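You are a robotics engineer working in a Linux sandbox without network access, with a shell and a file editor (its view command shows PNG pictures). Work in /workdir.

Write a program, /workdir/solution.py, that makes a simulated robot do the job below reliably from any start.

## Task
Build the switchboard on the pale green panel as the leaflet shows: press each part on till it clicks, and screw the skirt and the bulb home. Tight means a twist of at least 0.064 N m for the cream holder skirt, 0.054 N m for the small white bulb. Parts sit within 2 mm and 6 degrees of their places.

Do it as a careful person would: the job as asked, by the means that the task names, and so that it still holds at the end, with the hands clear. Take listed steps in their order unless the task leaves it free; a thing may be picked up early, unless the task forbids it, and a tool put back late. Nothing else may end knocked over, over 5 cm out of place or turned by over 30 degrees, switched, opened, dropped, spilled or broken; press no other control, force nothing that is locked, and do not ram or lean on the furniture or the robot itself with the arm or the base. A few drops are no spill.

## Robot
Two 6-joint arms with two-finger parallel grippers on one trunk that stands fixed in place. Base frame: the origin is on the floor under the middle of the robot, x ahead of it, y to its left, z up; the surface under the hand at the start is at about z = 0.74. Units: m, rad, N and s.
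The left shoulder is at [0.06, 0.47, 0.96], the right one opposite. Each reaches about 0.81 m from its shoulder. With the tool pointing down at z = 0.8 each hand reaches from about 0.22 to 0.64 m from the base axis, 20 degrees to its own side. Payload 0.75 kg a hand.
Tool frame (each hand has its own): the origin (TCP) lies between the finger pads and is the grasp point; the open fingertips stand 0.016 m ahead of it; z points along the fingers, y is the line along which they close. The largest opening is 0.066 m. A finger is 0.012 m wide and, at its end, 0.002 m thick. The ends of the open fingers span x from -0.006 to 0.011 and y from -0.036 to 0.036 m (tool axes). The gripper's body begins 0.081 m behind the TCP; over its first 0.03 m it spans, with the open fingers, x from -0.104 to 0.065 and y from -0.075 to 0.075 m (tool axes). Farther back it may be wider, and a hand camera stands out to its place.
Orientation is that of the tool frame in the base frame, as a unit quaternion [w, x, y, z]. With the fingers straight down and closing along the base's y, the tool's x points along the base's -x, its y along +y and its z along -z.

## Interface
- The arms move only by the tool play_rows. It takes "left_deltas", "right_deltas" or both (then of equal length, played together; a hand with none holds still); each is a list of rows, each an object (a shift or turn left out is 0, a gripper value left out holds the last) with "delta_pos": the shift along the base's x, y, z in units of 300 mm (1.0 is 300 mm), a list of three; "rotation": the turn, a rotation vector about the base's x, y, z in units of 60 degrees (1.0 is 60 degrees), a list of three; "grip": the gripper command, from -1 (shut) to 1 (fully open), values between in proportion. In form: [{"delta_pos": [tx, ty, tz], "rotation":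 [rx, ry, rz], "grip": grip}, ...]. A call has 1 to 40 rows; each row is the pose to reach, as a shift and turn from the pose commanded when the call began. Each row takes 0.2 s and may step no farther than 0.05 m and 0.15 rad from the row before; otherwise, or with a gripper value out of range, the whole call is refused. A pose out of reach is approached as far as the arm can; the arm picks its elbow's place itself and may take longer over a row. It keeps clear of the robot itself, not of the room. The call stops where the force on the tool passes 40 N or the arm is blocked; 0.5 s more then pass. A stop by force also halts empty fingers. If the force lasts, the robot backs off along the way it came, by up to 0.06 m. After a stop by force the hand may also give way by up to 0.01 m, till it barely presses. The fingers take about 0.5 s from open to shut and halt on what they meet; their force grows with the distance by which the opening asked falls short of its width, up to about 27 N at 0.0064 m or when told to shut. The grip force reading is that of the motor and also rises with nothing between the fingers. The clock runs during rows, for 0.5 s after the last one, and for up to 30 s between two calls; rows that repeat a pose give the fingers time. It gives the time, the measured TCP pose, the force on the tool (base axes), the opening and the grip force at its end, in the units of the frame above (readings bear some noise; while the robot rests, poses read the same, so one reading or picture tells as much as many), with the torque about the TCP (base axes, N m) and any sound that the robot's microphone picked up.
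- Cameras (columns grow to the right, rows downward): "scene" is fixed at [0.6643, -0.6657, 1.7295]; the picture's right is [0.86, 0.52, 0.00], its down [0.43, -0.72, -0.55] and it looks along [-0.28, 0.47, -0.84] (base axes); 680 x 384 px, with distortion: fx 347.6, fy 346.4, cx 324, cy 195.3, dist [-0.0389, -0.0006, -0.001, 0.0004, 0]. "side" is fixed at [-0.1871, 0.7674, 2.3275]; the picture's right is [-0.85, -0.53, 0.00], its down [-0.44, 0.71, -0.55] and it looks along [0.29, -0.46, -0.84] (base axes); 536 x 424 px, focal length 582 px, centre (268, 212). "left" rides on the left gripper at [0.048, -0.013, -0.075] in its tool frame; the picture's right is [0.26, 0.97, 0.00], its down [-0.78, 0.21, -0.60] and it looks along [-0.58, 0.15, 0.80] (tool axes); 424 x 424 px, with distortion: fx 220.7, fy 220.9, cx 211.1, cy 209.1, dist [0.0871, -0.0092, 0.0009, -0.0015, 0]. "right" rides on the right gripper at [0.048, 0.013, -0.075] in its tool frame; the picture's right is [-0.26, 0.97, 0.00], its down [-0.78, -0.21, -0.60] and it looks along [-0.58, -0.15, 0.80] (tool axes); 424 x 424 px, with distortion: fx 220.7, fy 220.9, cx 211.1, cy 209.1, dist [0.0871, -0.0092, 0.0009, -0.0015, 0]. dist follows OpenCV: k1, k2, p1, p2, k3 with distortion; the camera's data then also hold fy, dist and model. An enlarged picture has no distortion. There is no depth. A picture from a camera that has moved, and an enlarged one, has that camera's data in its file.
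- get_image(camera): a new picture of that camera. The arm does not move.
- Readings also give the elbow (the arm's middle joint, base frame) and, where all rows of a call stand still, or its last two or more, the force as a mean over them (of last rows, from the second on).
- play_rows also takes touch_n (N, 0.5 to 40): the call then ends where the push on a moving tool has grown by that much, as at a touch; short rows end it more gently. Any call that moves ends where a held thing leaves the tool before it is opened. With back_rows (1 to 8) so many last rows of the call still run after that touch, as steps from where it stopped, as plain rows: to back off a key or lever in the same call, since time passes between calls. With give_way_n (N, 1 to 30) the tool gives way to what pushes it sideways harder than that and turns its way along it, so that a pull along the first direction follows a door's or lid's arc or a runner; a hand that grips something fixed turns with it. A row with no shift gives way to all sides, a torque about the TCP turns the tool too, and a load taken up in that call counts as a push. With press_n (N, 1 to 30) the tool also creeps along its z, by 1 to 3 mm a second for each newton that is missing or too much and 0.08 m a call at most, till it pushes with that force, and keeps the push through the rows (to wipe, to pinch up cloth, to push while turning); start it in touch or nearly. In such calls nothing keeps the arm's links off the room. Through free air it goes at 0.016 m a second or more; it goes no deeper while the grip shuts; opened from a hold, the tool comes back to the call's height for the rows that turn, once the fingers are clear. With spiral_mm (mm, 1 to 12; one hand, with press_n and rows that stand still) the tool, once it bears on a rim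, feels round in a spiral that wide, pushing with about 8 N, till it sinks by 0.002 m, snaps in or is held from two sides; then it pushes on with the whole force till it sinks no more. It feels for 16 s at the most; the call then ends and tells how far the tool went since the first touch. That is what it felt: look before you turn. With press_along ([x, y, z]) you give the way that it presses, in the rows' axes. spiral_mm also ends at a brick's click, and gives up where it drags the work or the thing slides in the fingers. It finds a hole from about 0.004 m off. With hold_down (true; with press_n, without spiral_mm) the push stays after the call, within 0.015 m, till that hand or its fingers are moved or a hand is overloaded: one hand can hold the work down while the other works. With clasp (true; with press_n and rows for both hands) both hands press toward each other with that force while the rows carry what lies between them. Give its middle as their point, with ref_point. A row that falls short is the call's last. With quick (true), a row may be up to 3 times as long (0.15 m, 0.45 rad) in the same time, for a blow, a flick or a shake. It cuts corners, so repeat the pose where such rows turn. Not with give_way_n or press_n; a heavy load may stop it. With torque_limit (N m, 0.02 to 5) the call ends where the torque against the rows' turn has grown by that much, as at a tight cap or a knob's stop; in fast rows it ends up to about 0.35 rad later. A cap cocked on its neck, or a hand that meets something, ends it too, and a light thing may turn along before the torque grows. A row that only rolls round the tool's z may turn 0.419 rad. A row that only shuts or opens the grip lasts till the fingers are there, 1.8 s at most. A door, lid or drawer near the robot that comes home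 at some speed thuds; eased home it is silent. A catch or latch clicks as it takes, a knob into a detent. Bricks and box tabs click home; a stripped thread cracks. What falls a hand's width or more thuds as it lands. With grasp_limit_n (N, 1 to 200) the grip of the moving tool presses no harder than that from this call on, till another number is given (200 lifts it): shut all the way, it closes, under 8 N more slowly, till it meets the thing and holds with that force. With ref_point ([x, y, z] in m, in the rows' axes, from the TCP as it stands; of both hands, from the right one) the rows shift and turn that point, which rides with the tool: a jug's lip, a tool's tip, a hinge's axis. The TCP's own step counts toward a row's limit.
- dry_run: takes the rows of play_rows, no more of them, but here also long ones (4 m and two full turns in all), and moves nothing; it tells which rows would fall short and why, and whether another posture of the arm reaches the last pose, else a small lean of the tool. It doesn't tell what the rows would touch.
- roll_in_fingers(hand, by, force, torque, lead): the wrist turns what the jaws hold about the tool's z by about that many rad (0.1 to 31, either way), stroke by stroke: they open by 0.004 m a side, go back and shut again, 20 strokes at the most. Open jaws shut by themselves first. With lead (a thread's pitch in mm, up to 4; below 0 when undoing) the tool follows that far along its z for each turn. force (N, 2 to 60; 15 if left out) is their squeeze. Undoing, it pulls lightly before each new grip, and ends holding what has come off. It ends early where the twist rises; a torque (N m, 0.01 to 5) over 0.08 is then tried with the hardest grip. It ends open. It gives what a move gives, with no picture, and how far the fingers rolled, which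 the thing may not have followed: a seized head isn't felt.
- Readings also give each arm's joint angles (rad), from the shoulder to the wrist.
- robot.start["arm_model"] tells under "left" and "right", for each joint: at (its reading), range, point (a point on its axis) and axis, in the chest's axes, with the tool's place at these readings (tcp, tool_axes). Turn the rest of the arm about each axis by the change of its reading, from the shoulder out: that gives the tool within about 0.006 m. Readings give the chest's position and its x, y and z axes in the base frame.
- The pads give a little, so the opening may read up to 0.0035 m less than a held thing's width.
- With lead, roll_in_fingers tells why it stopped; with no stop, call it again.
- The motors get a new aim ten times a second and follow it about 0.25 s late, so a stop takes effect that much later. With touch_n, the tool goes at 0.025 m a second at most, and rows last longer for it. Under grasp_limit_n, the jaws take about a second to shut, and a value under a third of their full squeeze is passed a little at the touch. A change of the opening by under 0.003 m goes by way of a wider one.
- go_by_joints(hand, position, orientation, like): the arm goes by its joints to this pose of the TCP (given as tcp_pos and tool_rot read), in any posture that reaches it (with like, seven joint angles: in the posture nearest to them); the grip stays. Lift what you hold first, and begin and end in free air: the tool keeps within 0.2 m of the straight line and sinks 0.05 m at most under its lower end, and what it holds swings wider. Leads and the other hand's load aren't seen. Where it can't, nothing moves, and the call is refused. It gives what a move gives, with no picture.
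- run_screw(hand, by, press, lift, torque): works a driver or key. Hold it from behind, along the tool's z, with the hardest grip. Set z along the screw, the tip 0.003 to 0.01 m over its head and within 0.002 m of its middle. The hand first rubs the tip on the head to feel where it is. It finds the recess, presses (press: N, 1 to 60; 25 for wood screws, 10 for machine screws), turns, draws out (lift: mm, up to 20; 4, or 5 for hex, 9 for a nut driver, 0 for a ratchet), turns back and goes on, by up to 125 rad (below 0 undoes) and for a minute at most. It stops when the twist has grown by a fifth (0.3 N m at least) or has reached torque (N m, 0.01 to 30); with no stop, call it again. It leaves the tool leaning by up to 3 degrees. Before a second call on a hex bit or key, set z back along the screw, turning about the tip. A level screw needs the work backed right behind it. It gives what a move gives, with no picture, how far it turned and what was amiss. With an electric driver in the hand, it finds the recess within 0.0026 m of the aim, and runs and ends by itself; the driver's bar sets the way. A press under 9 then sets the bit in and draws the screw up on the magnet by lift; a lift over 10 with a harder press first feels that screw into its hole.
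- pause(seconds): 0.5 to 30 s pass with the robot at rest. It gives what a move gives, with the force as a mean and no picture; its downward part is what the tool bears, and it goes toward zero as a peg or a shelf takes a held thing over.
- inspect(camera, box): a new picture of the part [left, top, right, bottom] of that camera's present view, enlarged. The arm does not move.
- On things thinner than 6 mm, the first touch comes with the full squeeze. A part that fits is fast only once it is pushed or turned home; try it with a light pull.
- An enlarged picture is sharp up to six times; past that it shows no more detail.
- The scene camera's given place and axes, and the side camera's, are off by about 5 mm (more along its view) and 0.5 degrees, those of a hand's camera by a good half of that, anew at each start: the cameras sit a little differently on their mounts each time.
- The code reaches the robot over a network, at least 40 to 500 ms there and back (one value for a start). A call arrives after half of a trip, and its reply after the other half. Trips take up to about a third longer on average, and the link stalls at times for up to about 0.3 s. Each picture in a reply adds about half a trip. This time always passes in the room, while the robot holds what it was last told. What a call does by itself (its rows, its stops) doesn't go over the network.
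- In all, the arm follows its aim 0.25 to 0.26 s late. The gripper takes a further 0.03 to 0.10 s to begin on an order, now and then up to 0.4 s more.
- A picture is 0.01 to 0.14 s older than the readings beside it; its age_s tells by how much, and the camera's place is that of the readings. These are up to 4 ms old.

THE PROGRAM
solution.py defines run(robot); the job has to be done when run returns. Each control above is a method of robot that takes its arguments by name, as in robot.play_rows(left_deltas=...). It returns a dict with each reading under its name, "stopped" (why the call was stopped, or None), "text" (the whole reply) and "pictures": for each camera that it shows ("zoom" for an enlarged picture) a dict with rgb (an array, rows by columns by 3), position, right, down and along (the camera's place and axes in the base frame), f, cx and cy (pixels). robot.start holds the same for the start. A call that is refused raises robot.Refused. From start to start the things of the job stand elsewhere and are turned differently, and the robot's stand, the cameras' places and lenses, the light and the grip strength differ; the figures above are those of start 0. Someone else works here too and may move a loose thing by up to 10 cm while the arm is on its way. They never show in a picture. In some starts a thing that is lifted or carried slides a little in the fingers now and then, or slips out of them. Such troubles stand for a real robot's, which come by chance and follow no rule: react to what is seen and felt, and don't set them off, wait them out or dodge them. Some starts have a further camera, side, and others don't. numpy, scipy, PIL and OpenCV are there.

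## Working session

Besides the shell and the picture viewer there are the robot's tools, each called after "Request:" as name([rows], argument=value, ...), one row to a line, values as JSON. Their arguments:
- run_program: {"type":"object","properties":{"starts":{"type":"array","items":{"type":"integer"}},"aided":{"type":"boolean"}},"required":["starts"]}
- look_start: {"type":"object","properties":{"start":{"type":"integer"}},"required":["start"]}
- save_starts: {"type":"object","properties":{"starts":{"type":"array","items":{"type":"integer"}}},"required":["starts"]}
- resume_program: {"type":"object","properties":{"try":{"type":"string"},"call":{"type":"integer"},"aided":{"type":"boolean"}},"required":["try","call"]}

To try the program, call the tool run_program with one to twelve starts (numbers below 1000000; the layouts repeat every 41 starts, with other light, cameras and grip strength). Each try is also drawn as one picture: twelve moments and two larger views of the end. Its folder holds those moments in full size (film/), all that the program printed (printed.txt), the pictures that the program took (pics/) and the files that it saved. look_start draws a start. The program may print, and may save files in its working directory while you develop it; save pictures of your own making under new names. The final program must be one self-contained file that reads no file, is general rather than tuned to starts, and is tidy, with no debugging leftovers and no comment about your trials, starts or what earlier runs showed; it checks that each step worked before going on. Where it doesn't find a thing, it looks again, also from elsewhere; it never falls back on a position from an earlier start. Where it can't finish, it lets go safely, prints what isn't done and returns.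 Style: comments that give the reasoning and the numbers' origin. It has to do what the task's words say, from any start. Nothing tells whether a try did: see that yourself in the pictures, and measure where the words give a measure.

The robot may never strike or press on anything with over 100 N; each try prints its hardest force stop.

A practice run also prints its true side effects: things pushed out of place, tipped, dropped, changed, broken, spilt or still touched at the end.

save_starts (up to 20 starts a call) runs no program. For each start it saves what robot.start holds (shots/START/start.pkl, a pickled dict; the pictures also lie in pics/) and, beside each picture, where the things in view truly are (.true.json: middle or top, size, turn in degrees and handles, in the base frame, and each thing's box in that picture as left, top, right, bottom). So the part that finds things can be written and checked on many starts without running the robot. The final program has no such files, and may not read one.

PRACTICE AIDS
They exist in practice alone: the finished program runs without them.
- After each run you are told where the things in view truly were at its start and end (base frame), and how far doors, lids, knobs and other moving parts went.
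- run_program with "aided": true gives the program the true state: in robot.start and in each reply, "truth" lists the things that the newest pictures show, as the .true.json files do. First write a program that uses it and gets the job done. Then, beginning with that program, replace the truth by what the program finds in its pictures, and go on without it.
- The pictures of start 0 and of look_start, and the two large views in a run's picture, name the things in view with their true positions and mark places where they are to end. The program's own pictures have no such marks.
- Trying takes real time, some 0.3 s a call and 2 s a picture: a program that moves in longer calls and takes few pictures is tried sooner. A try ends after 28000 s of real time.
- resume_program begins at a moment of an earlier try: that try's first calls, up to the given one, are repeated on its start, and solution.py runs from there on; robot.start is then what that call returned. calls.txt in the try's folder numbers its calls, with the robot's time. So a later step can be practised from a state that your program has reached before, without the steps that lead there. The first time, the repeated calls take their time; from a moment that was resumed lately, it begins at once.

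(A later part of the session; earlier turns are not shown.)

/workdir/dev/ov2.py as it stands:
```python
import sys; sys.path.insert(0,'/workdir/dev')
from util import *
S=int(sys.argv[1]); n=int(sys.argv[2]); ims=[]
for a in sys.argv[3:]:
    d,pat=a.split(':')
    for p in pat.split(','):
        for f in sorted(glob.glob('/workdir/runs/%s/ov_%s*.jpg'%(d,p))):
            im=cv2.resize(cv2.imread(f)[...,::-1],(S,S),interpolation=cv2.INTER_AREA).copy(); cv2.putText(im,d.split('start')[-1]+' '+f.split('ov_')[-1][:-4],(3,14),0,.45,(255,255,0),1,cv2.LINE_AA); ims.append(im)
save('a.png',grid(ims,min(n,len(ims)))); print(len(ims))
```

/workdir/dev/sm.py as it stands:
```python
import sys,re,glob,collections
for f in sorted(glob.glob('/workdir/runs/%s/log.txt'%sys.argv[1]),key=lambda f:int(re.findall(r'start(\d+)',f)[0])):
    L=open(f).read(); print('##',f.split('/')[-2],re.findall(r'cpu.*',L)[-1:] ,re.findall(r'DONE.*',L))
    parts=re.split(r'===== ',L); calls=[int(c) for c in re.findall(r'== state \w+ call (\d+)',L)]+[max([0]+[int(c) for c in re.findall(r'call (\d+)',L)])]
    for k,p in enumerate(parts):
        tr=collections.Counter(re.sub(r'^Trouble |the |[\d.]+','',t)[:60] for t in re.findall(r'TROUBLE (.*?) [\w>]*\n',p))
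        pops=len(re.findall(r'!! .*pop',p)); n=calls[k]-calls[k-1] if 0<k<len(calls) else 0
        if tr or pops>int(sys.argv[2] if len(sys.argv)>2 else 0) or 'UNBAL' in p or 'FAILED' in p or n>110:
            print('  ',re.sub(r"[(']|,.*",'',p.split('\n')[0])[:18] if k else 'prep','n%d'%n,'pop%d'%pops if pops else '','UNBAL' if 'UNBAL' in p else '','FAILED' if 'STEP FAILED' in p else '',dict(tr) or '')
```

Request:
run_program(starts=[42,45,46,48,50,51,52,55,56,61,62,63])

```text
start 42: the program ran to its end; ended at 2015 s after 1070 calls; force stops 0; side effects: none; picture: runs/028_start42/film.png
truly, at the start (base frame, m): black circuit breaker middle [0.612, 0.213, 0.769], turned -52.0 degrees; white fuse base middle [0.669, 0.349, 0.749], turned 154.0 degrees; white fuse carrier middle [0.638, 0.485, 0.751], turned -158.0 degrees; brown fuse base middle [0.525, 0.543, 0.749], turned 110.0 degrees; brown fuse carrier middle [0.515, 0.35, 0.762], turned 172.0 degrees; cream light switch middle [0.574, 0.382, 0.761], turned -61.0 degrees; cream light switch middle [0.408, 0.575, 0.752], turned 56.0 degrees; cream light switch middle [0.333, 0.416, 0.761], turned -179.0 degrees; rubber cable bush middle [0.295, 0.292, 0.748], turned 128.0 degrees; rubber cable bush middle [0.473, 0.233, 0.757], turned 91.0 degrees; pilot lamp body middle [0.285, 0.393, 0.752], turned 76.0 degrees; red lamp lens middle [0.421, 0.277, 0.757], turned 27.0 degrees; grey fan regulator middle [0.365, -0.158, 0.766], turned -80.0 degrees; black regulator knob middle [0.454, -0.301, 0.757], turned 113.0 degrees; outlet contact base middle [0.572, -0.115, 0.759], turned -73.0 degrees; white outlet cover middle [0.571, -0.257, 0.755], turned -62.0 degrees
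truly, at the end (base frame, m): black circuit breaker middle [0.489, 0.175, 0.785], turned -90.0 degrees; white fuse base middle [0.489, 0.127, 0.773], turned 90.0 degrees; white fuse carrier middle [0.489, 0.127, 0.784], turned 90.0 degrees; brown fuse base middle [0.489, 0.083, 0.773], turned -90.0 degrees; brown fuse carrier middle [0.489, 0.083, 0.784], turned 90.0 degrees; cream light switch middle [0.411, 0.141, 0.775], turned 90.0 degrees; cream light switch middle [0.411, 0.103, 0.775], turned 90.0 degrees; cream light switch middle [0.411, 0.179, 0.775], turned -90.0 degrees; rubber cable bush middle [0.366, 0.12, 0.772], turned -99.0 degrees; rubber cable bush middle [0.366, 0.16, 0.772], turned 65.0 degrees; pilot lamp body middle [0.496, 0.048, 0.776], turned 139.0 degrees; red lamp lens middle [0.496, 0.048, 0.789], turned -133.0 degrees; grey fan regulator middle [0.405, 0.05, 0.78], turned -180.0 degrees; black regulator knob middle [0.405, 0.05, 0.795], turned 0.0 degrees; outlet contact base middle [0.405, -0.019, 0.773], turned -90.0 degrees; white outlet cover middle [0.405, -0.019, 0.782], turned -91.0 degrees
DONE [] {}

start 45: the program ran to its end; ended at 874 s after 479 calls; force stops 0; side effects: none; picture: runs/028_start45/film.png
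truly, at the start (base frame, m): black circuit breaker middle [0.52, 0.201, 0.77], turned -153.0 degrees; white fuse base middle [0.379, 0.017, 0.758], turned -33.0 degrees; white fuse carrier middle [0.474, 0.043, 0.762], turned -140.0 degrees; brown fuse base middle [0.403, 0.3, 0.749], turned -92.0 degrees; brown fuse carrier middle [0.414, 0.111, 0.762], turned 81.0 degrees; cream light switch middle [0.316, 0.263, 0.752], turned 95.0 degrees; cream light switch middle [0.332, 0.133, 0.761], turned 35.0 degrees; cream light switch middle [0.533, 0.112, 0.761], turned 107.0 degrees; rubber cable bush middle [0.303, -0.13, 0.746], turned -95.0 degrees; rubber cable bush middle [0.623, -0.144, 0.748], turned -57.0 degrees; pilot lamp body middle [0.622, 0.173, 0.752], turned 131.0 degrees; red lamp lens middle [0.556, 0.037, 0.757], turned 150.0 degrees; grey fan regulator middle [0.477, -0.533, 0.766], turned -110.0 degrees; black regulator knob middle [0.348, -0.652, 0.748], turned -173.0 degrees; outlet contact base middle [0.589, -0.496, 0.759], turned 89.0 degrees; white outlet cover middle [0.446, -0.606, 0.752], turned 104.0 degrees
truly, at the end (base frame, m): black circuit breaker middle [0.488, -0.226, 0.788], turned -43.0 degrees; white fuse base middle [0.433, -0.432, 0.758], turned -30.0 degrees; white fuse carrier middle [0.474, 0.043, 0.762], turned -140.0 degrees; brown fuse base middle [0.489, -0.461, 0.758], turned -165.0 degrees; brown fuse carrier middle [0.414, 0.111, 0.762], turned 81.0 degrees; cream light switch middle [0.316, 0.263, 0.752], turned 95.0 degrees; cream light switch middle [0.332, 0.133, 0.761], turned 35.0 degrees; cream light switch middle [0.354, -0.389, 0.761], turned 60.0 degrees; rubber cable bush middle [0.303, -0.13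, 0.746], turned -95.0 degrees; rubber cable bush middle [0.623, -0.144, 0.748], turned -57.0 degrees; pilot lamp body middle [0.622, 0.173, 0.752], turned 131.0 degrees; red lamp lens middle [0.556, 0.037, 0.757], turned 150.0 degrees; grey fan regulator middle [0.477, -0.533, 0.766], turned -110.0 degrees; black regulator knob middle [0.348, -0.652, 0.748], turned -173.0 degrees; outlet contact base middle [0.589, -0.496, 0.759], turned 89.0 degrees; white outlet cover middle [0.446, -0.607, 0.752], turned 104.0 degrees
FAILED [1, 2, 5] Trouble(Trouble('the seat is not to be made out'))

start 46: the program ran to its end; ended at 1667 s after 987 calls; force stops 0; side effects: none; picture: runs/028_start46/film.png
truly, at the start (base frame, m): black circuit breaker middle [0.348, 0.194, 0.77], turned 160.0 degrees; white fuse base middle [0.296, 0.165, 0.749], turned -1.0 degrees; white fuse carrier middle [0.482, 0.21, 0.762], turned 149.0 degrees; brown fuse base middle [0.571, 0.34, 0.758], turned -153.0 degrees; brown fuse carrier middle [0.296, 0.394, 0.753], turned -11.0 degrees; cream light switch middle [0.425, 0.445, 0.752], turned -147.0 degrees; cream light switch middle [0.407, 0.17, 0.761], turned 157.0 degrees; cream light switch middle [0.435, 0.269, 0.761], turned -115.0 degrees; rubber cable bush middle [0.388, 0.39, 0.757], turned 126.0 degrees; rubber cable bush middle [0.524, 0.195, 0.757], turned 74.0 degrees; pilot lamp body middle [0.619, 0.132, 0.749], turned -95.0 degrees; red lamp lens middle [0.267, 0.098, 0.749], turned -101.0 degrees; grey fan regulator middle [0.369, -0.387, 0.766], turned -66.0 degrees; black regulator knob middle [0.304, -0.42, 0.753], turned 0.0 degrees; outlet contact base middle [0.46, -0.326, 0.759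], turned 97.0 degrees; white outlet cover middle [0.618, -0.151, 0.752], turned -177.0 degrees
truly, at the end (base frame, m): black circuit breaker middle [0.487, 0.074, 0.785], turned 89.0 degrees; white fuse base middle [0.487, 0.026, 0.773], turned 90.0 degrees; white fuse carrier middle [0.486, 0.026, 0.784], turned 90.0 degrees; brown fuse base middle [0.487, -0.018, 0.773], turned 90.0 degrees; brown fuse carrier middle [0.487, -0.018, 0.784], turned 90.0 degrees; cream light switch middle [0.409, 0.002, 0.775], turned 90.0 degrees; cream light switch middle [0.409, 0.078, 0.775], turned -90.0 degrees; cream light switch middle [0.409, 0.04, 0.775], turned -90.0 degrees; rubber cable bush middle [0.364, 0.019, 0.772], turned -171.0 degrees; rubber cable bush middle [0.364, 0.059, 0.772], turned -149.0 degrees; pilot lamp body middle [0.494, -0.053, 0.776], turned 103.0 degrees; red lamp lens middle [0.494, -0.053, 0.789], turned -80.0 degrees; grey fan regulator middle [0.403, -0.051, 0.78], turned 90.0 degrees; black regulator knob middle [0.403, -0.051, 0.795], turned -118.0 degrees; outlet contact base middle [0.403, -0.12, 0.773], turned 90.0 degrees; white outlet cover middle [0.403, -0.12, 0.782], turned -90.0 degrees
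DONE [] {}

start 48: the program ran to its end; ended at 1963 s after 1129 calls; force stops 0; side effects: none; picture: runs/028_start48/film.png
truly, at the start (base frame, m): black circuit breaker middle [0.578, -0.08, 0.77], turned -94.0 degrees; white fuse base middle [0.362, 0.221, 0.758], turned 138.0 degrees; white fuse carrier middle [0.405, 0.042, 0.762], turned 150.0 degrees; brown fuse base middle [0.299, 0.173, 0.749], turned 178.0 degrees; brown fuse carrier middle [0.458, 0.277, 0.762], turned 26.0 degrees; cream light switch middle [0.3, -0.174, 0.757], turned -136.0 degrees; cream light switch middle [0.341, 0.289, 0.761], turned 120.0 degrees; cream light switch middle [0.693, 0.156, 0.752], turned -3.0 degrees; rubber cable bush middle [0.302, -0.049, 0.746], turned -86.0 degrees; rubber cable bush middle [0.443, 0.096, 0.757], turned -124.0 degrees; pilot lamp body middle [0.578, 0.202, 0.761], turned 107.0 degrees; red lamp lens middle [0.594, 0.274, 0.757], turned -101.0 degrees; grey fan regulator middle [0.585, -0.164, 0.766], turned -97.0 degrees; black regulator knob middle [0.634, -0.448, 0.748], turned 109.0 degrees; outlet contact base middle [0.536, -0.306, 0.759], turned 28.0 degrees; white outlet cover middle [0.297, -0.436, 0.751], turned -89.0 degrees
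truly, at the end (base frame, m): black circuit breaker middle [0.489, -0.025, 0.785], turned -90.0 degrees; white fuse base middle [0.489, -0.073, 0.773], turned 90.0 degrees; white fuse carrier middle [0.489, -0.073, 0.784], turned 90.0 degrees; brown fuse base middle [0.489, -0.117, 0.773], turned -90.0 degrees; brown fuse carrier middle [0.489, -0.117, 0.784], turned -90.0 degrees; cream light switch middle [0.411, -0.059, 0.775], turned -90.0 degrees; cream light switch middle [0.411, -0.097, 0.775], turned -90.0 degrees; cream light switch middle [0.411, -0.021, 0.775], turned 90.0 degrees; rubber cable bush middle [0.366, -0.08, 0.772], turned 60.0 degrees; rubber cable bush middle [0.366, -0.04, 0.772], turned -148.0 degrees; pilot lamp body middle [0.496, -0.152, 0.776], turned -178.0 degrees; red lamp lens middle [0.496, -0.152, 0.789], turned 35.0 degrees; grey fan regulator middle [0.405, -0.15, 0.78], turned 90.0 degrees; black regulator knob middle [0.405, -0.15, 0.795], turned -80.0 degrees; outlet contact base middle [0.405, -0.219, 0.773], turned -90.0 degrees; white outlet cover middle [0.405, -0.219, 0.782], turned -90.0 degrees
DONE [] {}

start 50: the program ran to its end; ended at 1793 s after 1079 calls; force stops 0; side effects: none; picture: runs/028_start50/film.png
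truly, at the start (base frame, m): black circuit breaker middle [0.722, 0.238, 0.761], turned -16.0 degrees; white fuse base middle [0.489, 0.349, 0.758], turned -88.0 degrees; white fuse carrier middle [0.392, 0.451, 0.753], turned -108.0 degrees; brown fuse base middle [0.598, 0.032, 0.758], turned 148.0 degrees; brown fuse carrier middle [0.361, 0.167, 0.762], turned 160.0 degrees; cream light switch middle [0.523, 0.446, 0.752], turned 81.0 degrees; cream light switch middle [0.674, 0.315, 0.752], turned -92.0 degrees; cream light switch middle [0.323, 0.293, 0.761], turned -15.0 degrees; rubber cable bush middle [0.51, 0.315, 0.757], turned 89.0 degrees; rubber cable bush middle [0.308, 0.402, 0.746], turned -138.0 degrees; pilot lamp body middle [0.442, 0.191, 0.761], turned 81.0 degrees; red lamp lens middle [0.557, 0.361, 0.757], turned -54.0 degrees; grey fan regulator middle [0.297, -0.239, 0.762], turned -1.0 degrees; black regulator knob middle [0.403, -0.206, 0.757], turned 98.0 degrees; outlet contact base middle [0.486, -0.214, 0.759], turned 28.0 degrees; white outlet cover middle [0.598, -0.161, 0.755], turned -43.0 degrees
truly, at the end (base frame, m): black circuit breaker middle [0.489, 0.074, 0.785], turned 90.0 degrees; white fuse base middle [0.489, 0.026, 0.773], turned 90.0 degrees; white fuse carrier middle [0.488, 0.026, 0.784], turned 90.0 degrees; brown fuse base middle [0.489, -0.018, 0.773], turned -90.0 degrees; brown fuse carrier middle [0.488, -0.018, 0.784], turned -90.0 degrees; cream light switch middle [0.411, 0.002, 0.775], turned -90.0 degrees; cream light switch middle [0.411, 0.04, 0.775], turned -90.0 degrees; cream light switch middle [0.411, 0.078, 0.775], turned -90.0 degrees; rubber cable bush middle [0.366, 0.019, 0.772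], turned -94.0 degrees; rubber cable bush middle [0.366, 0.059, 0.772], turned 31.0 degrees; pilot lamp body middle [0.495, -0.053, 0.776], turned -54.0 degrees; red lamp lens middle [0.495, -0.053, 0.789], turned -82.0 degrees; grey fan regulator middle [0.404, -0.051, 0.78], turned -90.0 degrees; black regulator knob middle [0.404, -0.051, 0.795], turned 170.0 degrees; outlet contact base middle [0.404, -0.12, 0.773], turned -90.0 degrees; white outlet cover middle [0.404, -0.12, 0.782], turned 90.0 degrees
DONE [] {}

start 51: the program ran to its end; ended at 2370 s after 1287 calls; force stops 0; side effects: none; picture: runs/028_start51/film.png
truly, at the start (base frame, m): black circuit breaker middle [0.625, 0.087, 0.765], turned -2.0 degrees; white fuse base middle [0.317, 0.196, 0.758], turned 66.0 degrees; white fuse carrier middle [0.532, 0.099, 0.762], turned 28.0 degrees; brown fuse base middle [0.581, 0.016, 0.758], turned -64.0 degrees; brown fuse carrier middle [0.567, 0.174, 0.762], turned -156.0 degrees; cream light switch middle [0.297, 0.044, 0.757], turned -102.0 degrees; cream light switch middle [0.298, 0.311, 0.757], turned -115.0 degrees; cream light switch middle [0.474, 0.365, 0.752], turned -82.0 degrees; rubber cable bush middle [0.3, 0.107, 0.746], turned 94.0 degrees; rubber cable bush middle [0.565, 0.308, 0.757], turned -131.0 degrees; pilot lamp body middle [0.714, 0.272, 0.752], turned -102.0 degrees; red lamp lens middle [0.308, 0.394, 0.748], turned 114.0 degrees; grey fan regulator middle [0.61, -0.162, 0.765], turned 61.0 degrees; black regulator knob middle [0.336, -0.382, 0.757], turned -166.0 degrees; outlet contact base middle [0.333, -0.476, 0.759], turned -35.0 degrees; white outlet cover middle [0.48, -0.359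, 0.755], turned -115.0 degrees
truly, at the end (base frame, m): black circuit breaker middle [0.487, 0.024, 0.785], turned 90.0 degrees; white fuse base middle [0.487, -0.024, 0.773], turned -90.0 degrees; white fuse carrier middle [0.487, -0.024, 0.784], turned -90.0 degrees; brown fuse base middle [0.487, -0.068, 0.773], turned -90.0 degrees; brown fuse carrier middle [0.487, -0.068, 0.784], turned -90.0 degrees; cream light switch middle [0.409, 0.028, 0.775], turned 90.0 degrees; cream light switch middle [0.409, -0.01, 0.775], turned 90.0 degrees; cream light switch middle [0.409, -0.048, 0.775], turned 90.0 degrees; rubber cable bush middle [0.364, 0.009, 0.772], turned 28.0 degrees; rubber cable bush middle [0.364, -0.031, 0.772], turned -166.0 degrees; pilot lamp body middle [0.494, -0.103, 0.776], turned 31.0 degrees; red lamp lens middle [0.561, -0.106, 0.757], turned 29.0 degrees; grey fan regulator middle [0.403, -0.101, 0.78], turned 90.0 degrees; black regulator knob middle [0.403, -0.101, 0.795], turned -162.0 degrees; outlet contact base middle [0.403, -0.17, 0.773], turned -90.0 degrees; white outlet cover middle [0.403, -0.17, 0.782], turned -91.0 degrees
DONE [] {'lamp body': 1}

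start 52: the program ran to its end; ended at 1808 s after 1057 calls; force stops 0; side effects: none; picture: runs/028_start52/film.png
truly, at the start (base frame, m): black circuit breaker middle [0.33, 0.047, 0.77], turned 121.0 degrees; white fuse base middle [0.397, 0.261, 0.758], turned 162.0 degrees; white fuse carrier middle [0.305, 0.159, 0.753], turned -179.0 degrees; brown fuse base middle [0.596, 0.002, 0.758], turned 0.0 degrees; brown fuse carrier middle [0.578, 0.276, 0.762], turned 122.0 degrees; cream light switch middle [0.287, 0.361, 0.752], turned 105.0 degrees; cream light switch middle [0.493, 0.319, 0.752], turned 81.0 degrees; cream light switch middle [0.416, 0.355, 0.752], turned -41.0 degrees; rubber cable bush middle [0.531, 0.214, 0.757], turned 135.0 degrees; rubber cable bush middle [0.627, 0.093, 0.748], turned -145.0 degrees; pilot lamp body middle [0.624, 0.185, 0.752], turned -73.0 degrees; red lamp lens middle [0.336, 0.292, 0.757], turned 31.0 degrees; grey fan regulator middle [0.338, -0.349, 0.766], turned 169.0 degrees; black regulator knob middle [0.581, -0.243, 0.757], turned -120.0 degrees; outlet contact base middle [0.318, -0.618, 0.75], turned -64.0 degrees; white outlet cover middle [0.597, -0.382, 0.755], turned -68.0 degrees
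truly, at the end (base frame, m): black circuit breaker middle [0.489, -0.025, 0.785], turned 90.0 degrees; white fuse base middle [0.489, -0.073, 0.773], turned 90.0 degrees; white fuse carrier middle [0.489, -0.073, 0.784], turned 90.0 degrees; brown fuse base middle [0.489, -0.117, 0.773], turned 90.0 degrees; brown fuse carrier middle [0.489, -0.117, 0.784], turned 90.0 degrees; cream light switch middle [0.411, -0.021, 0.775], turned -90.0 degrees; cream light switch middle [0.411, -0.097, 0.775], turned 90.0 degrees; cream light switch middle [0.411, -0.059, 0.775], turned 90.0 degrees; rubber cable bush middle [0.366, -0.08, 0.772], turned 74.0 degrees; rubber cable bush middle [0.366, -0.04, 0.772], turned -162.0 degrees; pilot lamp body middle [0.496, -0.152, 0.776], turned -29.0 degrees; red lamp lens middle [0.496, -0.152, 0.789], turned -116.0 degrees; grey fan regulator middle [0.405, -0.15, 0.78], turned -90.0 degrees; black regulator knob middle [0.405, -0.15, 0.795], turned -100.0 degrees; outlet contact base middle [0.405, -0.219, 0.773], turned -90.0 degrees; white outlet cover middle [0.405, -0.219, 0.782], turned -90.0 degrees
DONE [] {}

start 55: the program ran to its end; ended at 1626 s after 1014 calls; force stops 0; side effects: none; picture: runs/028_start55/film.png
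truly, at the start (base frame, m): black circuit breaker middle [0.601, 0.217, 0.77], turned -90.0 degrees; white fuse base middle [0.496, 0.49, 0.749], turned -95.0 degrees; white fuse carrier middle [0.652, 0.3, 0.762], turned -83.0 degrees; brown fuse base middle [0.401, 0.412, 0.758], turned 155.0 degrees; brown fuse carrier middle [0.547, 0.387, 0.762], turned 162.0 degrees; cream light switch middle [0.497, 0.209, 0.761], turned 13.0 degrees; cream light switch middle [0.575, 0.313, 0.761], turned 49.0 degrees; cream light switch middle [0.464, 0.405, 0.761], turned 171.0 degrees; rubber cable bush middle [0.346, 0.351, 0.748], turned -36.0 degrees; rubber cable bush middle [0.611, 0.069, 0.757], turned -47.0 degrees; pilot lamp body middle [0.367, 0.179, 0.761], turned 29.0 degrees; red lamp lens middle [0.418, 0.478, 0.748], turned 89.0 degrees; grey fan regulator middle [0.498, -0.287, 0.766], turned 148.0 degrees; black regulator knob middle [0.318, -0.189, 0.748], turned -177.0 degrees; outlet contact base middle [0.354, -0.428, 0.75], turned 30.0 degrees; white outlet cover middle [0.666, -0.27, 0.752], turned -161.0 degrees
truly, at the end (base frame, m): black circuit breaker middle [0.537, 0.125, 0.785], turned -90.0 degrees; white fuse base middle [0.537, 0.077, 0.773], turned 90.0 degrees; white fuse carrier middle [0.537, 0.077, 0.784], turned -90.0 degrees; brown fuse base middle [0.537, 0.033, 0.773], turned -90.0 degrees; brown fuse carrier middle [0.537, 0.033, 0.784], turned -90.0 degrees; cream light switch middle [0.46, 0.129, 0.775], turned -90.0 degrees; cream light switch middle [0.459, 0.091, 0.775], turned -90.0 degrees; cream light switch middle [0.459, 0.053, 0.775], turned -90.0 degrees; rubber cable bush middle [0.414, 0.07, 0.772],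 turned -130.0 degrees; rubber cable bush middle [0.414, 0.11, 0.772], turned -53.0 degrees; pilot lamp body middle [0.544, -0.002, 0.776], turned 171.0 degrees; red lamp lens middle [0.544, -0.002, 0.789], turned -93.0 degrees; grey fan regulator middle [0.453, 0.0, 0.78], turned -1.0 degrees; black regulator knob middle [0.453, 0.0, 0.795], turned 32.0 degrees; outlet contact base middle [0.453, -0.069, 0.773], turned -91.0 degrees; white outlet cover middle [0.453, -0.069, 0.782], turned -91.0 degrees
DONE [] {}

start 56: the program ran to its end; ended at 1746 s after 1045 calls; force stops 0; side effects: none; picture: runs/028_start56/film.png
truly, at the start (base frame, m): black circuit breaker middle [0.484, 0.303, 0.77], turned 119.0 degrees; white fuse base middle [0.711, 0.28, 0.749], turned -111.0 degrees; white fuse carrier middle [0.648, 0.047, 0.762], turned -82.0 degrees; brown fuse base middle [0.378, 0.336, 0.758], turned 55.0 degrees; brown fuse carrier middle [0.592, 0.38, 0.751], turned 59.0 degrees; cream light switch middle [0.551, 0.406, 0.752], turned 98.0 degrees; cream light switch middle [0.546, 0.121, 0.761], turned 110.0 degrees; cream light switch middle [0.414, 0.137, 0.761], turned -103.0 degrees; rubber cable bush middle [0.63, 0.22, 0.757], turned -71.0 degrees; pilot lamp body middle [0.466, 0.38, 0.752], turned 62.0 degrees; red lamp lens middle [0.626, 0.187, 0.757], turned 60.0 degrees; grey fan regulator middle [0.434, -0.249, 0.766], turned -99.0 degrees; black regulator knob middle [0.348, -0.068, 0.752], turned 98.0 degrees; outlet contact base middle [0.44, -0.459, 0.759], turned -69.0 degrees; white outlet cover middle [0.392, -0.319, 0.755], turned -7.0 degrees; lamp holder base middle [0.633, -0.28, 0.768], turned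 -174.0 degrees
truly, at the end (base frame, m): black circuit breaker middle [0.538, 0.025, 0.785], turned -90.0 degrees; white fuse base middle [0.538, -0.023, 0.773], turned -90.0 degrees; white fuse carrier middle [0.538, -0.023, 0.784], turned 90.0 degrees; brown fuse base middle [0.538, -0.067, 0.773], turned -90.0 degrees; brown fuse carrier middle [0.538, -0.067, 0.784], turned 90.0 degrees; cream light switch middle [0.46, -0.047, 0.775], turned -90.0 degrees; cream light switch middle [0.46, 0.029, 0.775], turned 90.0 degrees; cream light switch middle [0.46, -0.009, 0.775], turned 90.0 degrees; rubber cable bush middle [0.415, -0.03, 0.772], turned -105.0 degrees; rubber cable bush middle [0.415, 0.01, 0.772], turned 106.0 degrees; pilot lamp body middle [0.545, -0.102, 0.776], turned -11.0 degrees; red lamp lens middle [0.545, -0.102, 0.789], turned -109.0 degrees; grey fan regulator middle [0.454, -0.1, 0.78], turned 0.0 degrees; black regulator knob middle [0.454, -0.1, 0.795], turned -141.0 degrees; outlet contact base middle [0.454, -0.169, 0.773], turned 90.0 degrees; white outlet cover middle [0.454, -0.169, 0.782], turned -90.0 degrees
DONE [] {}

start 61: the program ran to its end; ended at 1770 s after 1051 calls; force stops 0; side effects: none; picture: runs/028_start61/film.png
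truly, at the start (base frame, m): black circuit breaker middle [0.538, 0.234, 0.77], turned 137.0 degrees; white fuse base middle [0.37, 0.238, 0.758], turned -149.0 degrees; white fuse carrier middle [0.455, 0.27, 0.751], turned -94.0 degrees; brown fuse base middle [0.594, -0.133, 0.758], turned -18.0 degrees; brown fuse carrier middle [0.564, 0.085, 0.762], turned -37.0 degrees; cream light switch middle [0.285, -0.16, 0.752], turned 162.0 degrees; cream light switch middle [0.39, 0.323, 0.752], turned -76.0 degrees; cream light switch middle [0.379, 0.168, 0.761], turned 125.0 degrees; rubber cable bush middle [0.658, 0.158, 0.748], turned -66.0 degrees; rubber cable bush middle [0.397, 0.003, 0.757], turned -21.0 degrees; pilot lamp body middle [0.621, 0.025, 0.749], turned 178.0 degrees; red lamp lens middle [0.314, 0.26, 0.748], turned -75.0 degrees; grey fan regulator middle [0.41, -0.376, 0.766], turned -126.0 degrees; black regulator knob middle [0.515, -0.676, 0.748], turned -108.0 degrees; outlet contact base middle [0.535, -0.371, 0.759], turned -148.0 degrees; white outlet cover middle [0.621, -0.521, 0.752], turned -73.0 degrees
truly, at the end (base frame, m): black circuit breaker middle [0.489, -0.074, 0.785], turned -90.0 degrees; white fuse base middle [0.489, -0.122, 0.773], turned 90.0 degrees; white fuse carrier middle [0.489, -0.122, 0.784], turned 90.0 degrees; brown fuse base middle [0.489, -0.166, 0.773], turned -90.0 degrees; brown fuse carrier middle [0.489, -0.166, 0.784], turned -90.0 degrees; cream light switch middle [0.411, -0.07, 0.775], turned 90.0 degrees; cream light switch middle [0.411, -0.146, 0.775], turned -90.0 degrees; cream light switch middle [0.411, -0.108, 0.775], turned -90.0 degrees; rubber cable bush middle [0.366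, -0.129, 0.772], turned -100.0 degrees; rubber cable bush middle [0.366, -0.089, 0.772], turned -10.0 degrees; pilot lamp body middle [0.496, -0.201, 0.776], turned -174.0 degrees; red lamp lens middle [0.496, -0.201, 0.789], turned -83.0 degrees; grey fan regulator middle [0.405, -0.199, 0.78], turned 180.0 degrees; black regulator knob middle [0.405, -0.199, 0.795], turned 84.0 degrees; outlet contact base middle [0.405, -0.268, 0.773], turned 90.0 degrees; white outlet cover middle [0.405, -0.268, 0.782], turned 89.0 degrees
DONE [] {}

start 62: the program ran to its end; ended at 1873 s after 1025 calls; force stops 0; side effects: none; picture: runs/028_start62/film.png
truly, at the start (base frame, m): black circuit breaker middle [0.507, 0.076, 0.77], turned -10.0 degrees; white fuse base middle [0.624, -0.082, 0.758], turned 104.0 degrees; white fuse carrier middle [0.347, 0.126, 0.753], turned 170.0 degrees; brown fuse base middle [0.668, 0.185, 0.754], turned 170.0 degrees; brown fuse carrier middle [0.555, 0.227, 0.762], turned 28.0 degrees; cream light switch middle [0.503, 0.362, 0.752], turned 135.0 degrees; cream light switch middle [0.424, 0.332, 0.752], turned 108.0 degrees; cream light switch middle [0.483, 0.247, 0.761], turned -24.0 degrees; rubber cable bush middle [0.619, 0.247, 0.757], turned 68.0 degrees; rubber cable bush middle [0.454, 0.171, 0.757], turned 107.0 degrees; pilot lamp body middle [0.464, 0.058, 0.761], turned 94.0 degrees; red lamp lens middle [0.346, -0.042, 0.748], turned 14.0 degrees; grey fan regulator middle [0.413, -0.378, 0.766], turned -143.0 degrees; black regulator knob middle [0.644, -0.345, 0.757], turned 87.0 degrees; outlet contact base middle [0.569, -0.481, 0.759], turned 160.0 degrees; white outlet cover middle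 [0.463, -0.547, 0.754], turned 141.0 degrees
truly, at the end (base frame, m): black circuit breaker middle [0.536, -0.026, 0.785], turned -91.0 degrees; white fuse base middle [0.536, -0.074, 0.773], turned 90.0 degrees; white fuse carrier middle [0.536, -0.074, 0.785], turned 90.0 degrees; brown fuse base middle [0.536, -0.118, 0.773], turned -90.0 degrees; brown fuse carrier middle [0.536, -0.118, 0.784], turned 90.0 degrees; cream light switch middle [0.458, -0.098, 0.775], turned -89.0 degrees; cream light switch middle [0.458, -0.06, 0.775], turned -90.0 degrees; cream light switch middle [0.458, -0.022, 0.775], turned 90.0 degrees; rubber cable bush middle [0.413, -0.081, 0.772], turned 60.0 degrees; rubber cable bush middle [0.413, -0.041, 0.772], turned 86.0 degrees; pilot lamp body middle [0.543, -0.153, 0.776], turned 78.0 degrees; red lamp lens middle [0.543, -0.153, 0.789], turned -2.0 degrees; grey fan regulator middle [0.452, -0.151, 0.78], turned 90.0 degrees; black regulator knob middle [0.452, -0.151, 0.795], turned -87.0 degrees; outlet contact base middle [0.452, -0.22, 0.773], turned -90.0 degrees; white outlet cover middle [0.452, -0.22, 0.782], turned -90.0 degrees
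DONE [] {}

start 63: the program ran to its end; ended at 1896 s after 1009 calls; force stops 0; side effects: none; picture: runs/028_start63/film.png
truly, at the start (base frame, m): black circuit breaker middle [0.517, 0.208, 0.77], turned 65.0 degrees; white fuse base middle [0.507, 0.462, 0.749], turned -10.0 degrees; white fuse carrier middle [0.344, 0.153, 0.762], turned -125.0 degrees; brown fuse base middle [0.627, 0.282, 0.754], turned -87.0 degrees; brown fuse carrier middle [0.301, 0.306, 0.758], turned 118.0 degrees; cream light switch middle [0.581, 0.065, 0.761], turned 103.0 degrees; cream light switch middle [0.381, 0.445, 0.752], turned 17.0 degrees; cream light switch middle [0.565, 0.372, 0.761], turned -90.0 degrees; rubber cable bush middle [0.36, 0.369, 0.757], turned 172.0 degrees; rubber cable bush middle [0.631, -0.044, 0.748], turned -115.0 degrees; pilot lamp body middle [0.435, 0.21, 0.761], turned 135.0 degrees; red lamp lens middle [0.378, 0.243, 0.757], turned -1.0 degrees; grey fan regulator middle [0.45, -0.207, 0.766], turned -114.0 degrees; black regulator knob middle [0.517, -0.199, 0.757], turned 136.0 degrees; outlet contact base middle [0.372, -0.444, 0.759], turned -109.0 degrees; white outlet cover middle [0.614, -0.39, 0.753], turned -165.0 degrees
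truly, at the end (base frame, m): black circuit breaker middle [0.487, 0.075, 0.785], turned -90.0 degrees; white fuse base middle [0.487, 0.027, 0.773], turned 90.0 degrees; white fuse carrier middle [0.486, 0.027, 0.784], turned 90.0 degrees; brown fuse base middle [0.487, -0.017, 0.773], turned -90.0 degrees; brown fuse carrier middle [0.486, -0.017, 0.784], turned -90.0 degrees; cream light switch middle [0.409, 0.079, 0.775], turned 90.0 degrees; cream light switch middle [0.409, 0.003, 0.775], turned -90.0 degrees; cream light switch middle [0.409, 0.041, 0.775], turned -90.0 degrees; rubber cable bush middle [0.364, 0.02, 0.772], turned 134.0 degrees; rubber cable bush middle [0.364, 0.06, 0.772], turned -45.0 degrees; pilot lamp body middle [0.494, -0.052, 0.776], turned -55.0 degrees; red lamp lens middle [0.494, -0.052, 0.789], turned -12.0 degrees; grey fan regulator middle [0.403, -0.05, 0.78], turned 0.0 degrees; black regulator knob middle [0.403, -0.05, 0.795], turned 52.0 degrees; outlet contact base middle [0.403, -0.119, 0.773], turned 90.0 degrees; white outlet cover middle [0.403, -0.119, 0.782], turned 90.0 degrees
DONE [] {}
```

```bash
cd /workdir; python3 dev/sm.py '028*' | cut -c1-260; sed -n 1,70p runs/028_start45/log.txt | cut -c1-240
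```

```text
## 028_start42 ['cpu 149 real 1795 rss 700'] ['DONE [] {}']
   9 bush n42    {'bush is not where it was': 1}
   16 skirt n210 pop2   {'skirt does not go down onto its thread': 2}
   18 bulb n154 pop1   
## 028_start45 ['cpu 122 real 902 rss 257'] []
   1 white base n161 pop1  FAILED {'white base does not click': 1, 'stopped in row  (right hand): held thing left tool; commande': 1, 'seat is not to be made out': 6}
   2 brown base n85   FAILED {'seat is not to be made out': 6}
   5 switch n0   FAILED {'seat is not to be made out': 6}
## 028_start46 ['cpu 178 real 1631 rss 698'] ['DONE [] {}']
   4 brown carrier n58 pop1   
   10 regulator n73    {'regulator is not in fingers': 1, 'stopped in row  (right hand): held thing left tool; commande': 1}
   18 bulb n138 pop1   
## 028_start48 ['cpu 167 real 1768 rss 722'] ['DONE [] {}']
   1 white base n73    {'stopped in row  (left hand): held thing left tool; commanded': 1}
   4 brown carrier n65 pop1   
   13 lens n68 pop1   
   14 holder n46    {'holder does not go into its seat': 1}
   16 skirt n116 pop1   
   18 bulb n164 pop2   {'bulb does not go down onto its thread': 1}
## 028_start50 ['cpu 169 real 1745 rss 682'] ['DONE [] {}']
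   6 switch n39    {'switch is not where it was': 1}
   8 bush n133    {'bush does not go into its seat': 4}
   12 knob n46 pop1   
   16 skirt n134 pop1   {'skirt does not go down onto its thread': 1}
   18 bulb n121 pop1   
## 028_start51 ['cpu 188 real 2096 rss 779'] ["DONE [] {'lamp body': 1}"]
   13 lens n268 pop5 UNBAL  {'lens has slid in fingers': 1, 'Missing lens is not in its seat as it should be': 1}
   16 skirt n134 pop1   
   17 cover n48 pop1   
   18 bulb n145 pop1   
## 028_start52 ['cpu 137 real 1649 rss 785'] ['DONE [] {}']
   12 knob n49 pop1   
   13 lens n70 pop1   
   15 outlet base n38 pop1   
   16 skirt n127 pop1   
   17 cover n47 pop1   
   18 bulb n132 pop1   
## 028_start55 ['cpu 124 real 1520 rss 784'] ['DONE [] {}']
   12 knob n64    {'knob does not go into its seat': 2}
   16 skirt n117 pop2   
   17 cover n51 pop1   
   18 bulb n189 pop1   
## 028_start56 ['cpu 157 real 1648 rss 747'] ['DONE [] {}']
   12 knob n57 pop1   
   17 cover n53 pop1   
   18 bulb n132 pop1   
## 028_start61 ['cpu 177 real 1633 rss 715'] ['DONE [] {}']
   prep n0    {'Stuck no grasp takes lamp body': 1}
   18 bulb n130 pop1   
## 028_start62 ['cpu 155 real 1712 rss 735'] ['DONE [] {}']
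   13 lens n37    {'lens has slid in fingers': 1}
   16 skirt n128 pop1   
   18 bulb n131 pop1   
## 028_start63 ['cpu 139 real 1693 rss 784'] ['DONE [] {}']
   1 white base n51    {'stopped in row  (left hand): held thing left tool; commanded': 1}
   12 knob n49 pop1   
   16 skirt n131 pop1   
   17 cover n48 pop1   
   18 bulb n131 pop1   
cal 23 [ 0.41 -0.07  0.76] [0.   0.   0.11] 0.13218741244504534
leaflet 0.93 [249.02 -97.75 -19.62]
    001_survey outlet base 0 q0.60 (592 -494); holder 22 q0.73 (312 -557); regulator 0 q0.59 (480 -530); cover 14 q0.61 (449 -604); breaker 0 q0.62 (522 204); bulb 1 q0.83 (530 -610); brown base 0 q0.61 (404 303); white carrier 0 q0.62 (476
EARLY [823.1  279.59 747.76]
    002_see 
    003_see
== state 00 call 123 t 247 real 272
===== 0 ('breaker', 'breaker')
    004_see breaker 0 q0.75 (521 204)
    005_see
  plan left total 7.9  pinch [ 0.    0.   14.75] lean 0 in part 0 w 32 open 43
    006_lying share 0.76 [ 0.15  0.06 -0.03]
  at [-0.06  0.23 -0.61] [-9.6  4.4  5. ]
  shut 31.0
    007_held share 0.71 w 31.0 [-0.62  0.33  0.29] [-0.13 -0.37 -0.02]
  place: direct inf via 7.2 (7.2) drop 0 [ 0.27 -0.04  0.74] up 1.0
    008_held share 0.64 w 31.0 [ 0.03 -0.04 -0.07] [ 0.23 -0.07  0.06]
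  down [ 0.9   0.02 -0.47] [-8.7 23.7  5.6]
    009_see breaker 0 q0.66 (273 -44)
    010_see
  plan right total 1.2  pinch [ 0.    0.   14.75] lean 7 in part 8 w 32 open 43
    011_lying share 0.70 [ 0.52  0.39 -0.77]
  at [-0.4  -0.2  -0.53] [-4.4 -6.7  4.8]
  shut 31.0
    012_held share 0.60 w 31.0 [ 0.14 -0.08  0.39] [ 0.12 -0.07 -0.04]
    013_held share 0.53 w 31.0 [-0.25  0.02  0.17] [0.   0.07 0.11]
    014_panel share 0.55 [ 0.21 -0.13 -0.25] [-0.17 -0.03  0.13]
     near [-1.02 -1.62 11.84] [ 0.18 -0.39 -0.24] [-15.7 -15.9   2.2] 31.0 []
    015_held share 0.54 w 31.0 [ 0.03 -0.05  0.04] [ 0.04 -0.3  -0.03]
    016_panel share 0.56 [ 0.25 -0.36 -0.35] [-0.17 -0.07  0.1 ]
     step [ 0.2  -0.61  6.6 ] [ 0.28 -0.05  0.02] [-13.3 -15.4   2.1] 31.0 []
     mouth [ 0.2  -0.61  6.6 ] [ 0.28 -0.05  0.02] [-13.3 -15.4   2.1] 31.0 []
     in0 [-1.75 -0.83  2.08] [ 0.39 -0.62 -0.1 ] [-18.3 -18.5   1.8] 31.0 []
     F3 [-0.32 -0.21 -1.81] [-0.12  0.11 -0.01] [-3.3 -3.1  5.7]
  !! call 163 fetch>press_on>press ['heard: snap']
     F6 [-0.3   0.13 -2.99] [ 0.11  0.11 -0.  ] [-13.5 -14.8   8.2]
     relaxed [-2.09 -0.63 -0.92] [ 0.39 -0.73 -0.23] [7.2 6.1 2.3] 31.0 []
    017_panel share 0.54 [ 0.13 -0.23 -0.53] [-0.61 -0.26  0.14]
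    018_seated share 0.64 [-0.31  0.26 -0.61] [ 1.34  0.4  -0.26]
== state 01 call 167 t 328 real 332
===== 1 ('white base', 'white base')
    019_see white base 0 q0.77 (381 19)
    020_see
  plan right total 2.1  pinch [ 0.  0. 17.] lean 8 in part 8 w 27 open 38
    021_lying share 0.77 [ 0.4  -0.2  -0.31]
  at [-0.16 -0.22  0.06] [-5.5 -8.9  4.1]
  shut 25.9
    022_held share 0.74 w 25.9 [-0.15  0.23  0.2 ] [-0.14  0.03  0.17]
    023_held share 0.64 w 25.9 [ 0.73 -0.03  2.39] [ 0.3   0.86 -0.11]
    024_panel share 0.48 [ 0.49 -0.19 -0.37] [ 0.29 -0.13  0.17]
     near [ 0.03  0.59 13.15] [-0.01  0.06  0.03] [4.9 3.4 4.1] 25.9 []
    025_held share 0.63 w 25.9 [-0.02 -0.04  0.01] [ 0.21 -0.33 -0.02]
    026_panel share 0.51 [ 0.6  -0.41 -0.58] [-0.34  0.   -0.16]
     step [-0.72 -1.02  8.42] [ 0.08 -0.17 -0.04] [-12.2 -10.    3. ] 25.9 []
     step [ 0.06 -0.64  5.42] [ 0.07 -0.28  0.06] [-8.6 -8.2  3. ] 25.9 []
     mouth [ 0.06 -0.64  5.42] [ 0.07 -0.28  0.06] [-8.6 -8.2  3. ] 25.9 []
     in0 [0.14 0.47 2.23] [ 0.07 -0.06  0.06] [-18.9 -15.2   2.4] 25.9 []
     F3 [ 0.09 -0.17 -0.28] [ 0.12  0.11 -0.11] [-10.2  -9.6   8. ]
     F6 [-0.54 -0.78 -0.99] [-0.    0.23 -0.  ] [-9.5 -9.6  9.4]
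     F9 [-0.44 -0.78 -1.09] [-0.    0.22 -0.  ] [-4.5 -5.8 14.6]
     F12 [-0.44 -0.78 -1.09] [-0.    0.22 -0.  ] [ 0.3 -0.4 18.5]
     F15 [-0.33 -0.88 -1.09] [-0.    0.22 -0.  ] [ 3.5  3.2 21.7]
     F18 [-0.33 -0.88 -1.09] [-0.    0.22 -0.  ] [ 2.6  1.4 25. ]
     relaxed [-1.3  -0.35  1.25] [-0.05  0.4   0.06] [-2.3 -2.8  0.5] 25.9 []
    027_panel share 0.57 [-0.45 -0.18  0.02] [ 0.18 -0.38  0.17]
    028_seated share 0.73 [-0.37  0.18  0.27] [ 0.33  0.24 -0.02]
    tips [ 0.56 -0.12 -0.14] [-1.2 -0.5  4.3]
     F3 [-0.98 -1.12 -5.1 ] [-0.23  0.45 -0.02] [-5.  -3.9  3.5]
     F6 [ -2.93  -2.67 -10.81] [-0.59  0.79  0.06] [6.1 4.4 7.5]
     F9 [ -2.71  -2.68 -11.02] [-0.59  0.67  0.05] [-7.4 -6.2 18.5]
```

```bash
cd /workdir; sed -n 70,150p runs/028_start45/log.txt | cut -c1-260
```

```text
     F9 [ -2.71  -2.68 -11.02] [-0.59  0.67  0.05] [-7.4 -6.2 18.5]
     F12 [ -2.6   -2.66 -11.11] [-0.48  0.67  0.06] [ 5.5  5.9 24.6]
     F15 [ -2.5   -2.66 -11.11] [-0.49  0.67  0.17] [-4.9 -3.3 25.5]
     F18 [ -2.37  -2.57 -11.22] [-0.49  0.56  0.17] [ 9.5  7.7 29.8]
     F21 [ -2.29  -2.54 -11.1 ] [-0.37  0.67  0.06] [-7.  -7.6 31.4]
    029_panel share 0.61 [-0.38 -0.26 -0.23] [-0.06 -0.26  0.09]
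    030_seated share 0.77 [-0.03  0.03  0.73] [-1.11 -0.25  0.21]
  at [-0.21 -0.83 -1.21] [-14.  -11.1   3.3]
     F3 [ 0.  -0.1  0.1] [ 0. -0. -0.] [-1.6 -2.   7.8]
     F6 [ 0.  -0.1  0.1] [ 0. -0. -0.] [-1.1  0.1 11.7]
     F9 [ 0.1 -0.1 -0. ] [ 0. -0.  0.] [-5.6 -4.7 13.9]
     F12 [ 0.15 -0.18  0.01] [ 0.16 -0.16 -0.01] [14.4 11.7 19.6]
     F15 [ 0.05 -0.18  0.01] [ 0.16 -0.16 -0.01] [-12.8 -11.4  19.9]
     F18 [ 0.15 -0.28  0.01] [ 0.16 -0.16 -0.01] [12.8 10.8 25.6]
     F21 [ 0.15 -0.28 -0.09] [ 0.16 -0.16 -0.01] [10.5  8.7 30.4]
  TROUBLE Trouble the white base does not click secure>press_again
  place: direct inf via 7.3 (7.3) drop 0 [ 0.48 -0.39  0.75] up 1.0
  !! call 229 fetch>set_down>bring>travel ['heard: pop']
  down [ 2.72 -0.7  12.24] [-10.6  -4.7  28.2]
    031_again share 0.04 [ 4.6  -5.94  0.1 ]
    032_again share 0.07 [70.65  3.6   0.25]
    033_see white base 90 q0.81 (474 -406)
    034_see
  plan right total 11.6  pinch [ 0.  0. 17.] lean 52 in part 38 w 54 open 65
    035_lying share 0.73 [-0.27 -0.04  0.91]
  at [-0.04  0.26 -0.58] [-9.2  1.4  7.3]
  shut 52.9
    wide 0.21 -> 0.36
    036_held share 0.36 w 43.0 [3.33 0.33 9.98] [ 0.61 21.25 -1.69]
  place: direct 1.4 via 7.4 (7.3) drop 0 [ 0.27 -0.06  0.74] up 1.0
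  !! call 252 fetch>press_on>line_up>bring>travel ['stopped in row 1 (right hand): the held thing left the tool; the commanded pose is now the measured one']
  TROUBLE Trouble stopped in row 1 (right hand): the held thing left the tool; the commanded pose is now the measured one fetch>press_on>line_up>bring>travel
    037_again share 0.04 [-1.49 -5.54  0.07]
    038_again share 0.06 [-101.94  -81.01    0.46]
    039_see regulator 0 q0.68 (480 -530); white base 1 q0.56 (475 -395)
    040_see
    041_see white base 164 q0.31 (504 -371); white base 0 q0.83 (475 -395)
    042_see
  plan right total 1.7  pinch [ 0.  0. 17.] lean 0 in part 0 w 54 open 65
    043_lying share 0.79 [-0.09  0.21  0.37]
  at [0.45 0.44 0.76] [1.9 0.  4.9]
  shut 52.7
    044_held share 0.71 w 52.7 [-0.05 -0.01  0.7 ] [0.12 0.63 0.1 ]
    045_held share 0.66 w 52.7 [ 0.03 -0.03 -0.03] [-0.17 -0.05 -0.04]
    046_panel share 0.15 [-1.84  2.92  0.55] [-0.04 -0.09  0.38]
  TROUBLE Trouble the seat is not to be made out fetch>press_on>line_up>see_both>see_panel
    047_held share 0.73 w 52.7 [-0.02 -0.   -0.01] [-0.01 -0.19  0.05]
    048_held share 0.66 w 52.7 [ 0.05  0.02 -0.04] [ 0.01  0.12 -0.04]
    049_panel share 0.10 [ 0.3   0.24 -0.31] [-0.02  0.25 -0.88]
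  TROUBLE Trouble the seat is not to be made out fetch>press_on>line_up>see_both>see_panel
    050_held share 0.73 w 52.7 [-0.01 -0.   -0.04] [-0.09 -0.11 -0.07]
    051_held share 0.67 w 52.7 [-0.02 -0.01  0.07] [0.16 0.08 0.14]
    052_panel share 0.10 [0.03 0.26 0.79] [ 0.1  -0.03 -0.88]
  TROUBLE Trouble the seat is not to be made out fetch>press_on>line_up>see_both>see_panel
    053_held share 0.70 w 52.7 [ 0.01  0.01 -0.04] [-0.21  0.02 -0.17]
  place: direct inf via 7.3 (7.3) drop 0 [ 0.41 -0.4   0.75] up 1.0
    054_held share 0.72 w 52.7 [-0.07  0.05  0.13] [ 0.04 -0.11  0.01]
  down [1.29 0.52 0.65] [ 4.8  1.8 11.5]
    055_again share 0.06 [ 2.8   1.26 -0.12]
    056_again share 0.08 [ 63.63 -89.53  -0.02]
    057_see white base 0 q0.78 (407 -396)
    058_see
  plan right total 1.3  pinch [ 0.  0. 17.] lean 0 in part 0 w 27 open 38
    059_lying share 0.83 [-0.01 -0.19  0.34]
  at [-0.02  0.55 -0.93] [-1.4 -0.5  5.7]
  shut 25.4
    060_held share 0.72 w 25.4 [-0.41 -0.2   0.67] [-0.43  0.1   0.11]
    061_held share 0.65 w 25.4 [-0.08 -0.05  0.  ] [-0.    0.18 -0.  ]
    062_panel share 0.06 [-2.01 -1.76 -0.6 ] [-0.14  0.15 -0.17]
  TROUBLE Trouble the seat is not to be made out fetch>press_on>line_up>see_both>see_panel
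    063_held share 0.67 w 25.4 [-0.01  0.04 -0.11] [-0.15  0.04  0.  ]
    064_held share 0.66 w 25.4 [ 0.05 -0.03  0.04] [0.14 0.1  0.03]
    065_panel share 0.13 [-2.14  2.03 -2.43] [-0.3  -0.35 -0.13]
  TROUBLE Trouble the seat is not to be made out fetch>press_on>line_up>see_both>see_panel
    066_held share 0.67 w 25.4 [-0.03  0.03 -0.06] [-0.02 -0.01 -0.  ]
    067_held share 0.65 w 25.4 [-0.   -0.05  0.16] [ 0.1  -0.03  0.01]
    068_panel share 0.08 [-2.42 -2.77 -2.14] [-0.29  0.42 -0.64]
  TROUBLE Trouble the seat is not to be made out fetch>press_on>line_up>see_both>see_panel
STEP FAILED the seat is not to be made out
  place: direct inf via 7.3 (7.3) drop 0 [ 0.43 -0.43  0.75] up 1.0
  down [ 1.16 -0.17  0.64] [2.8 0.8 9.9]
```

```bash
cd /workdir; python3 dev/ov2.py 420 4 028_start45:017,018,026,027,028,029,030,031,032,033,034,035
```

```text
12
```

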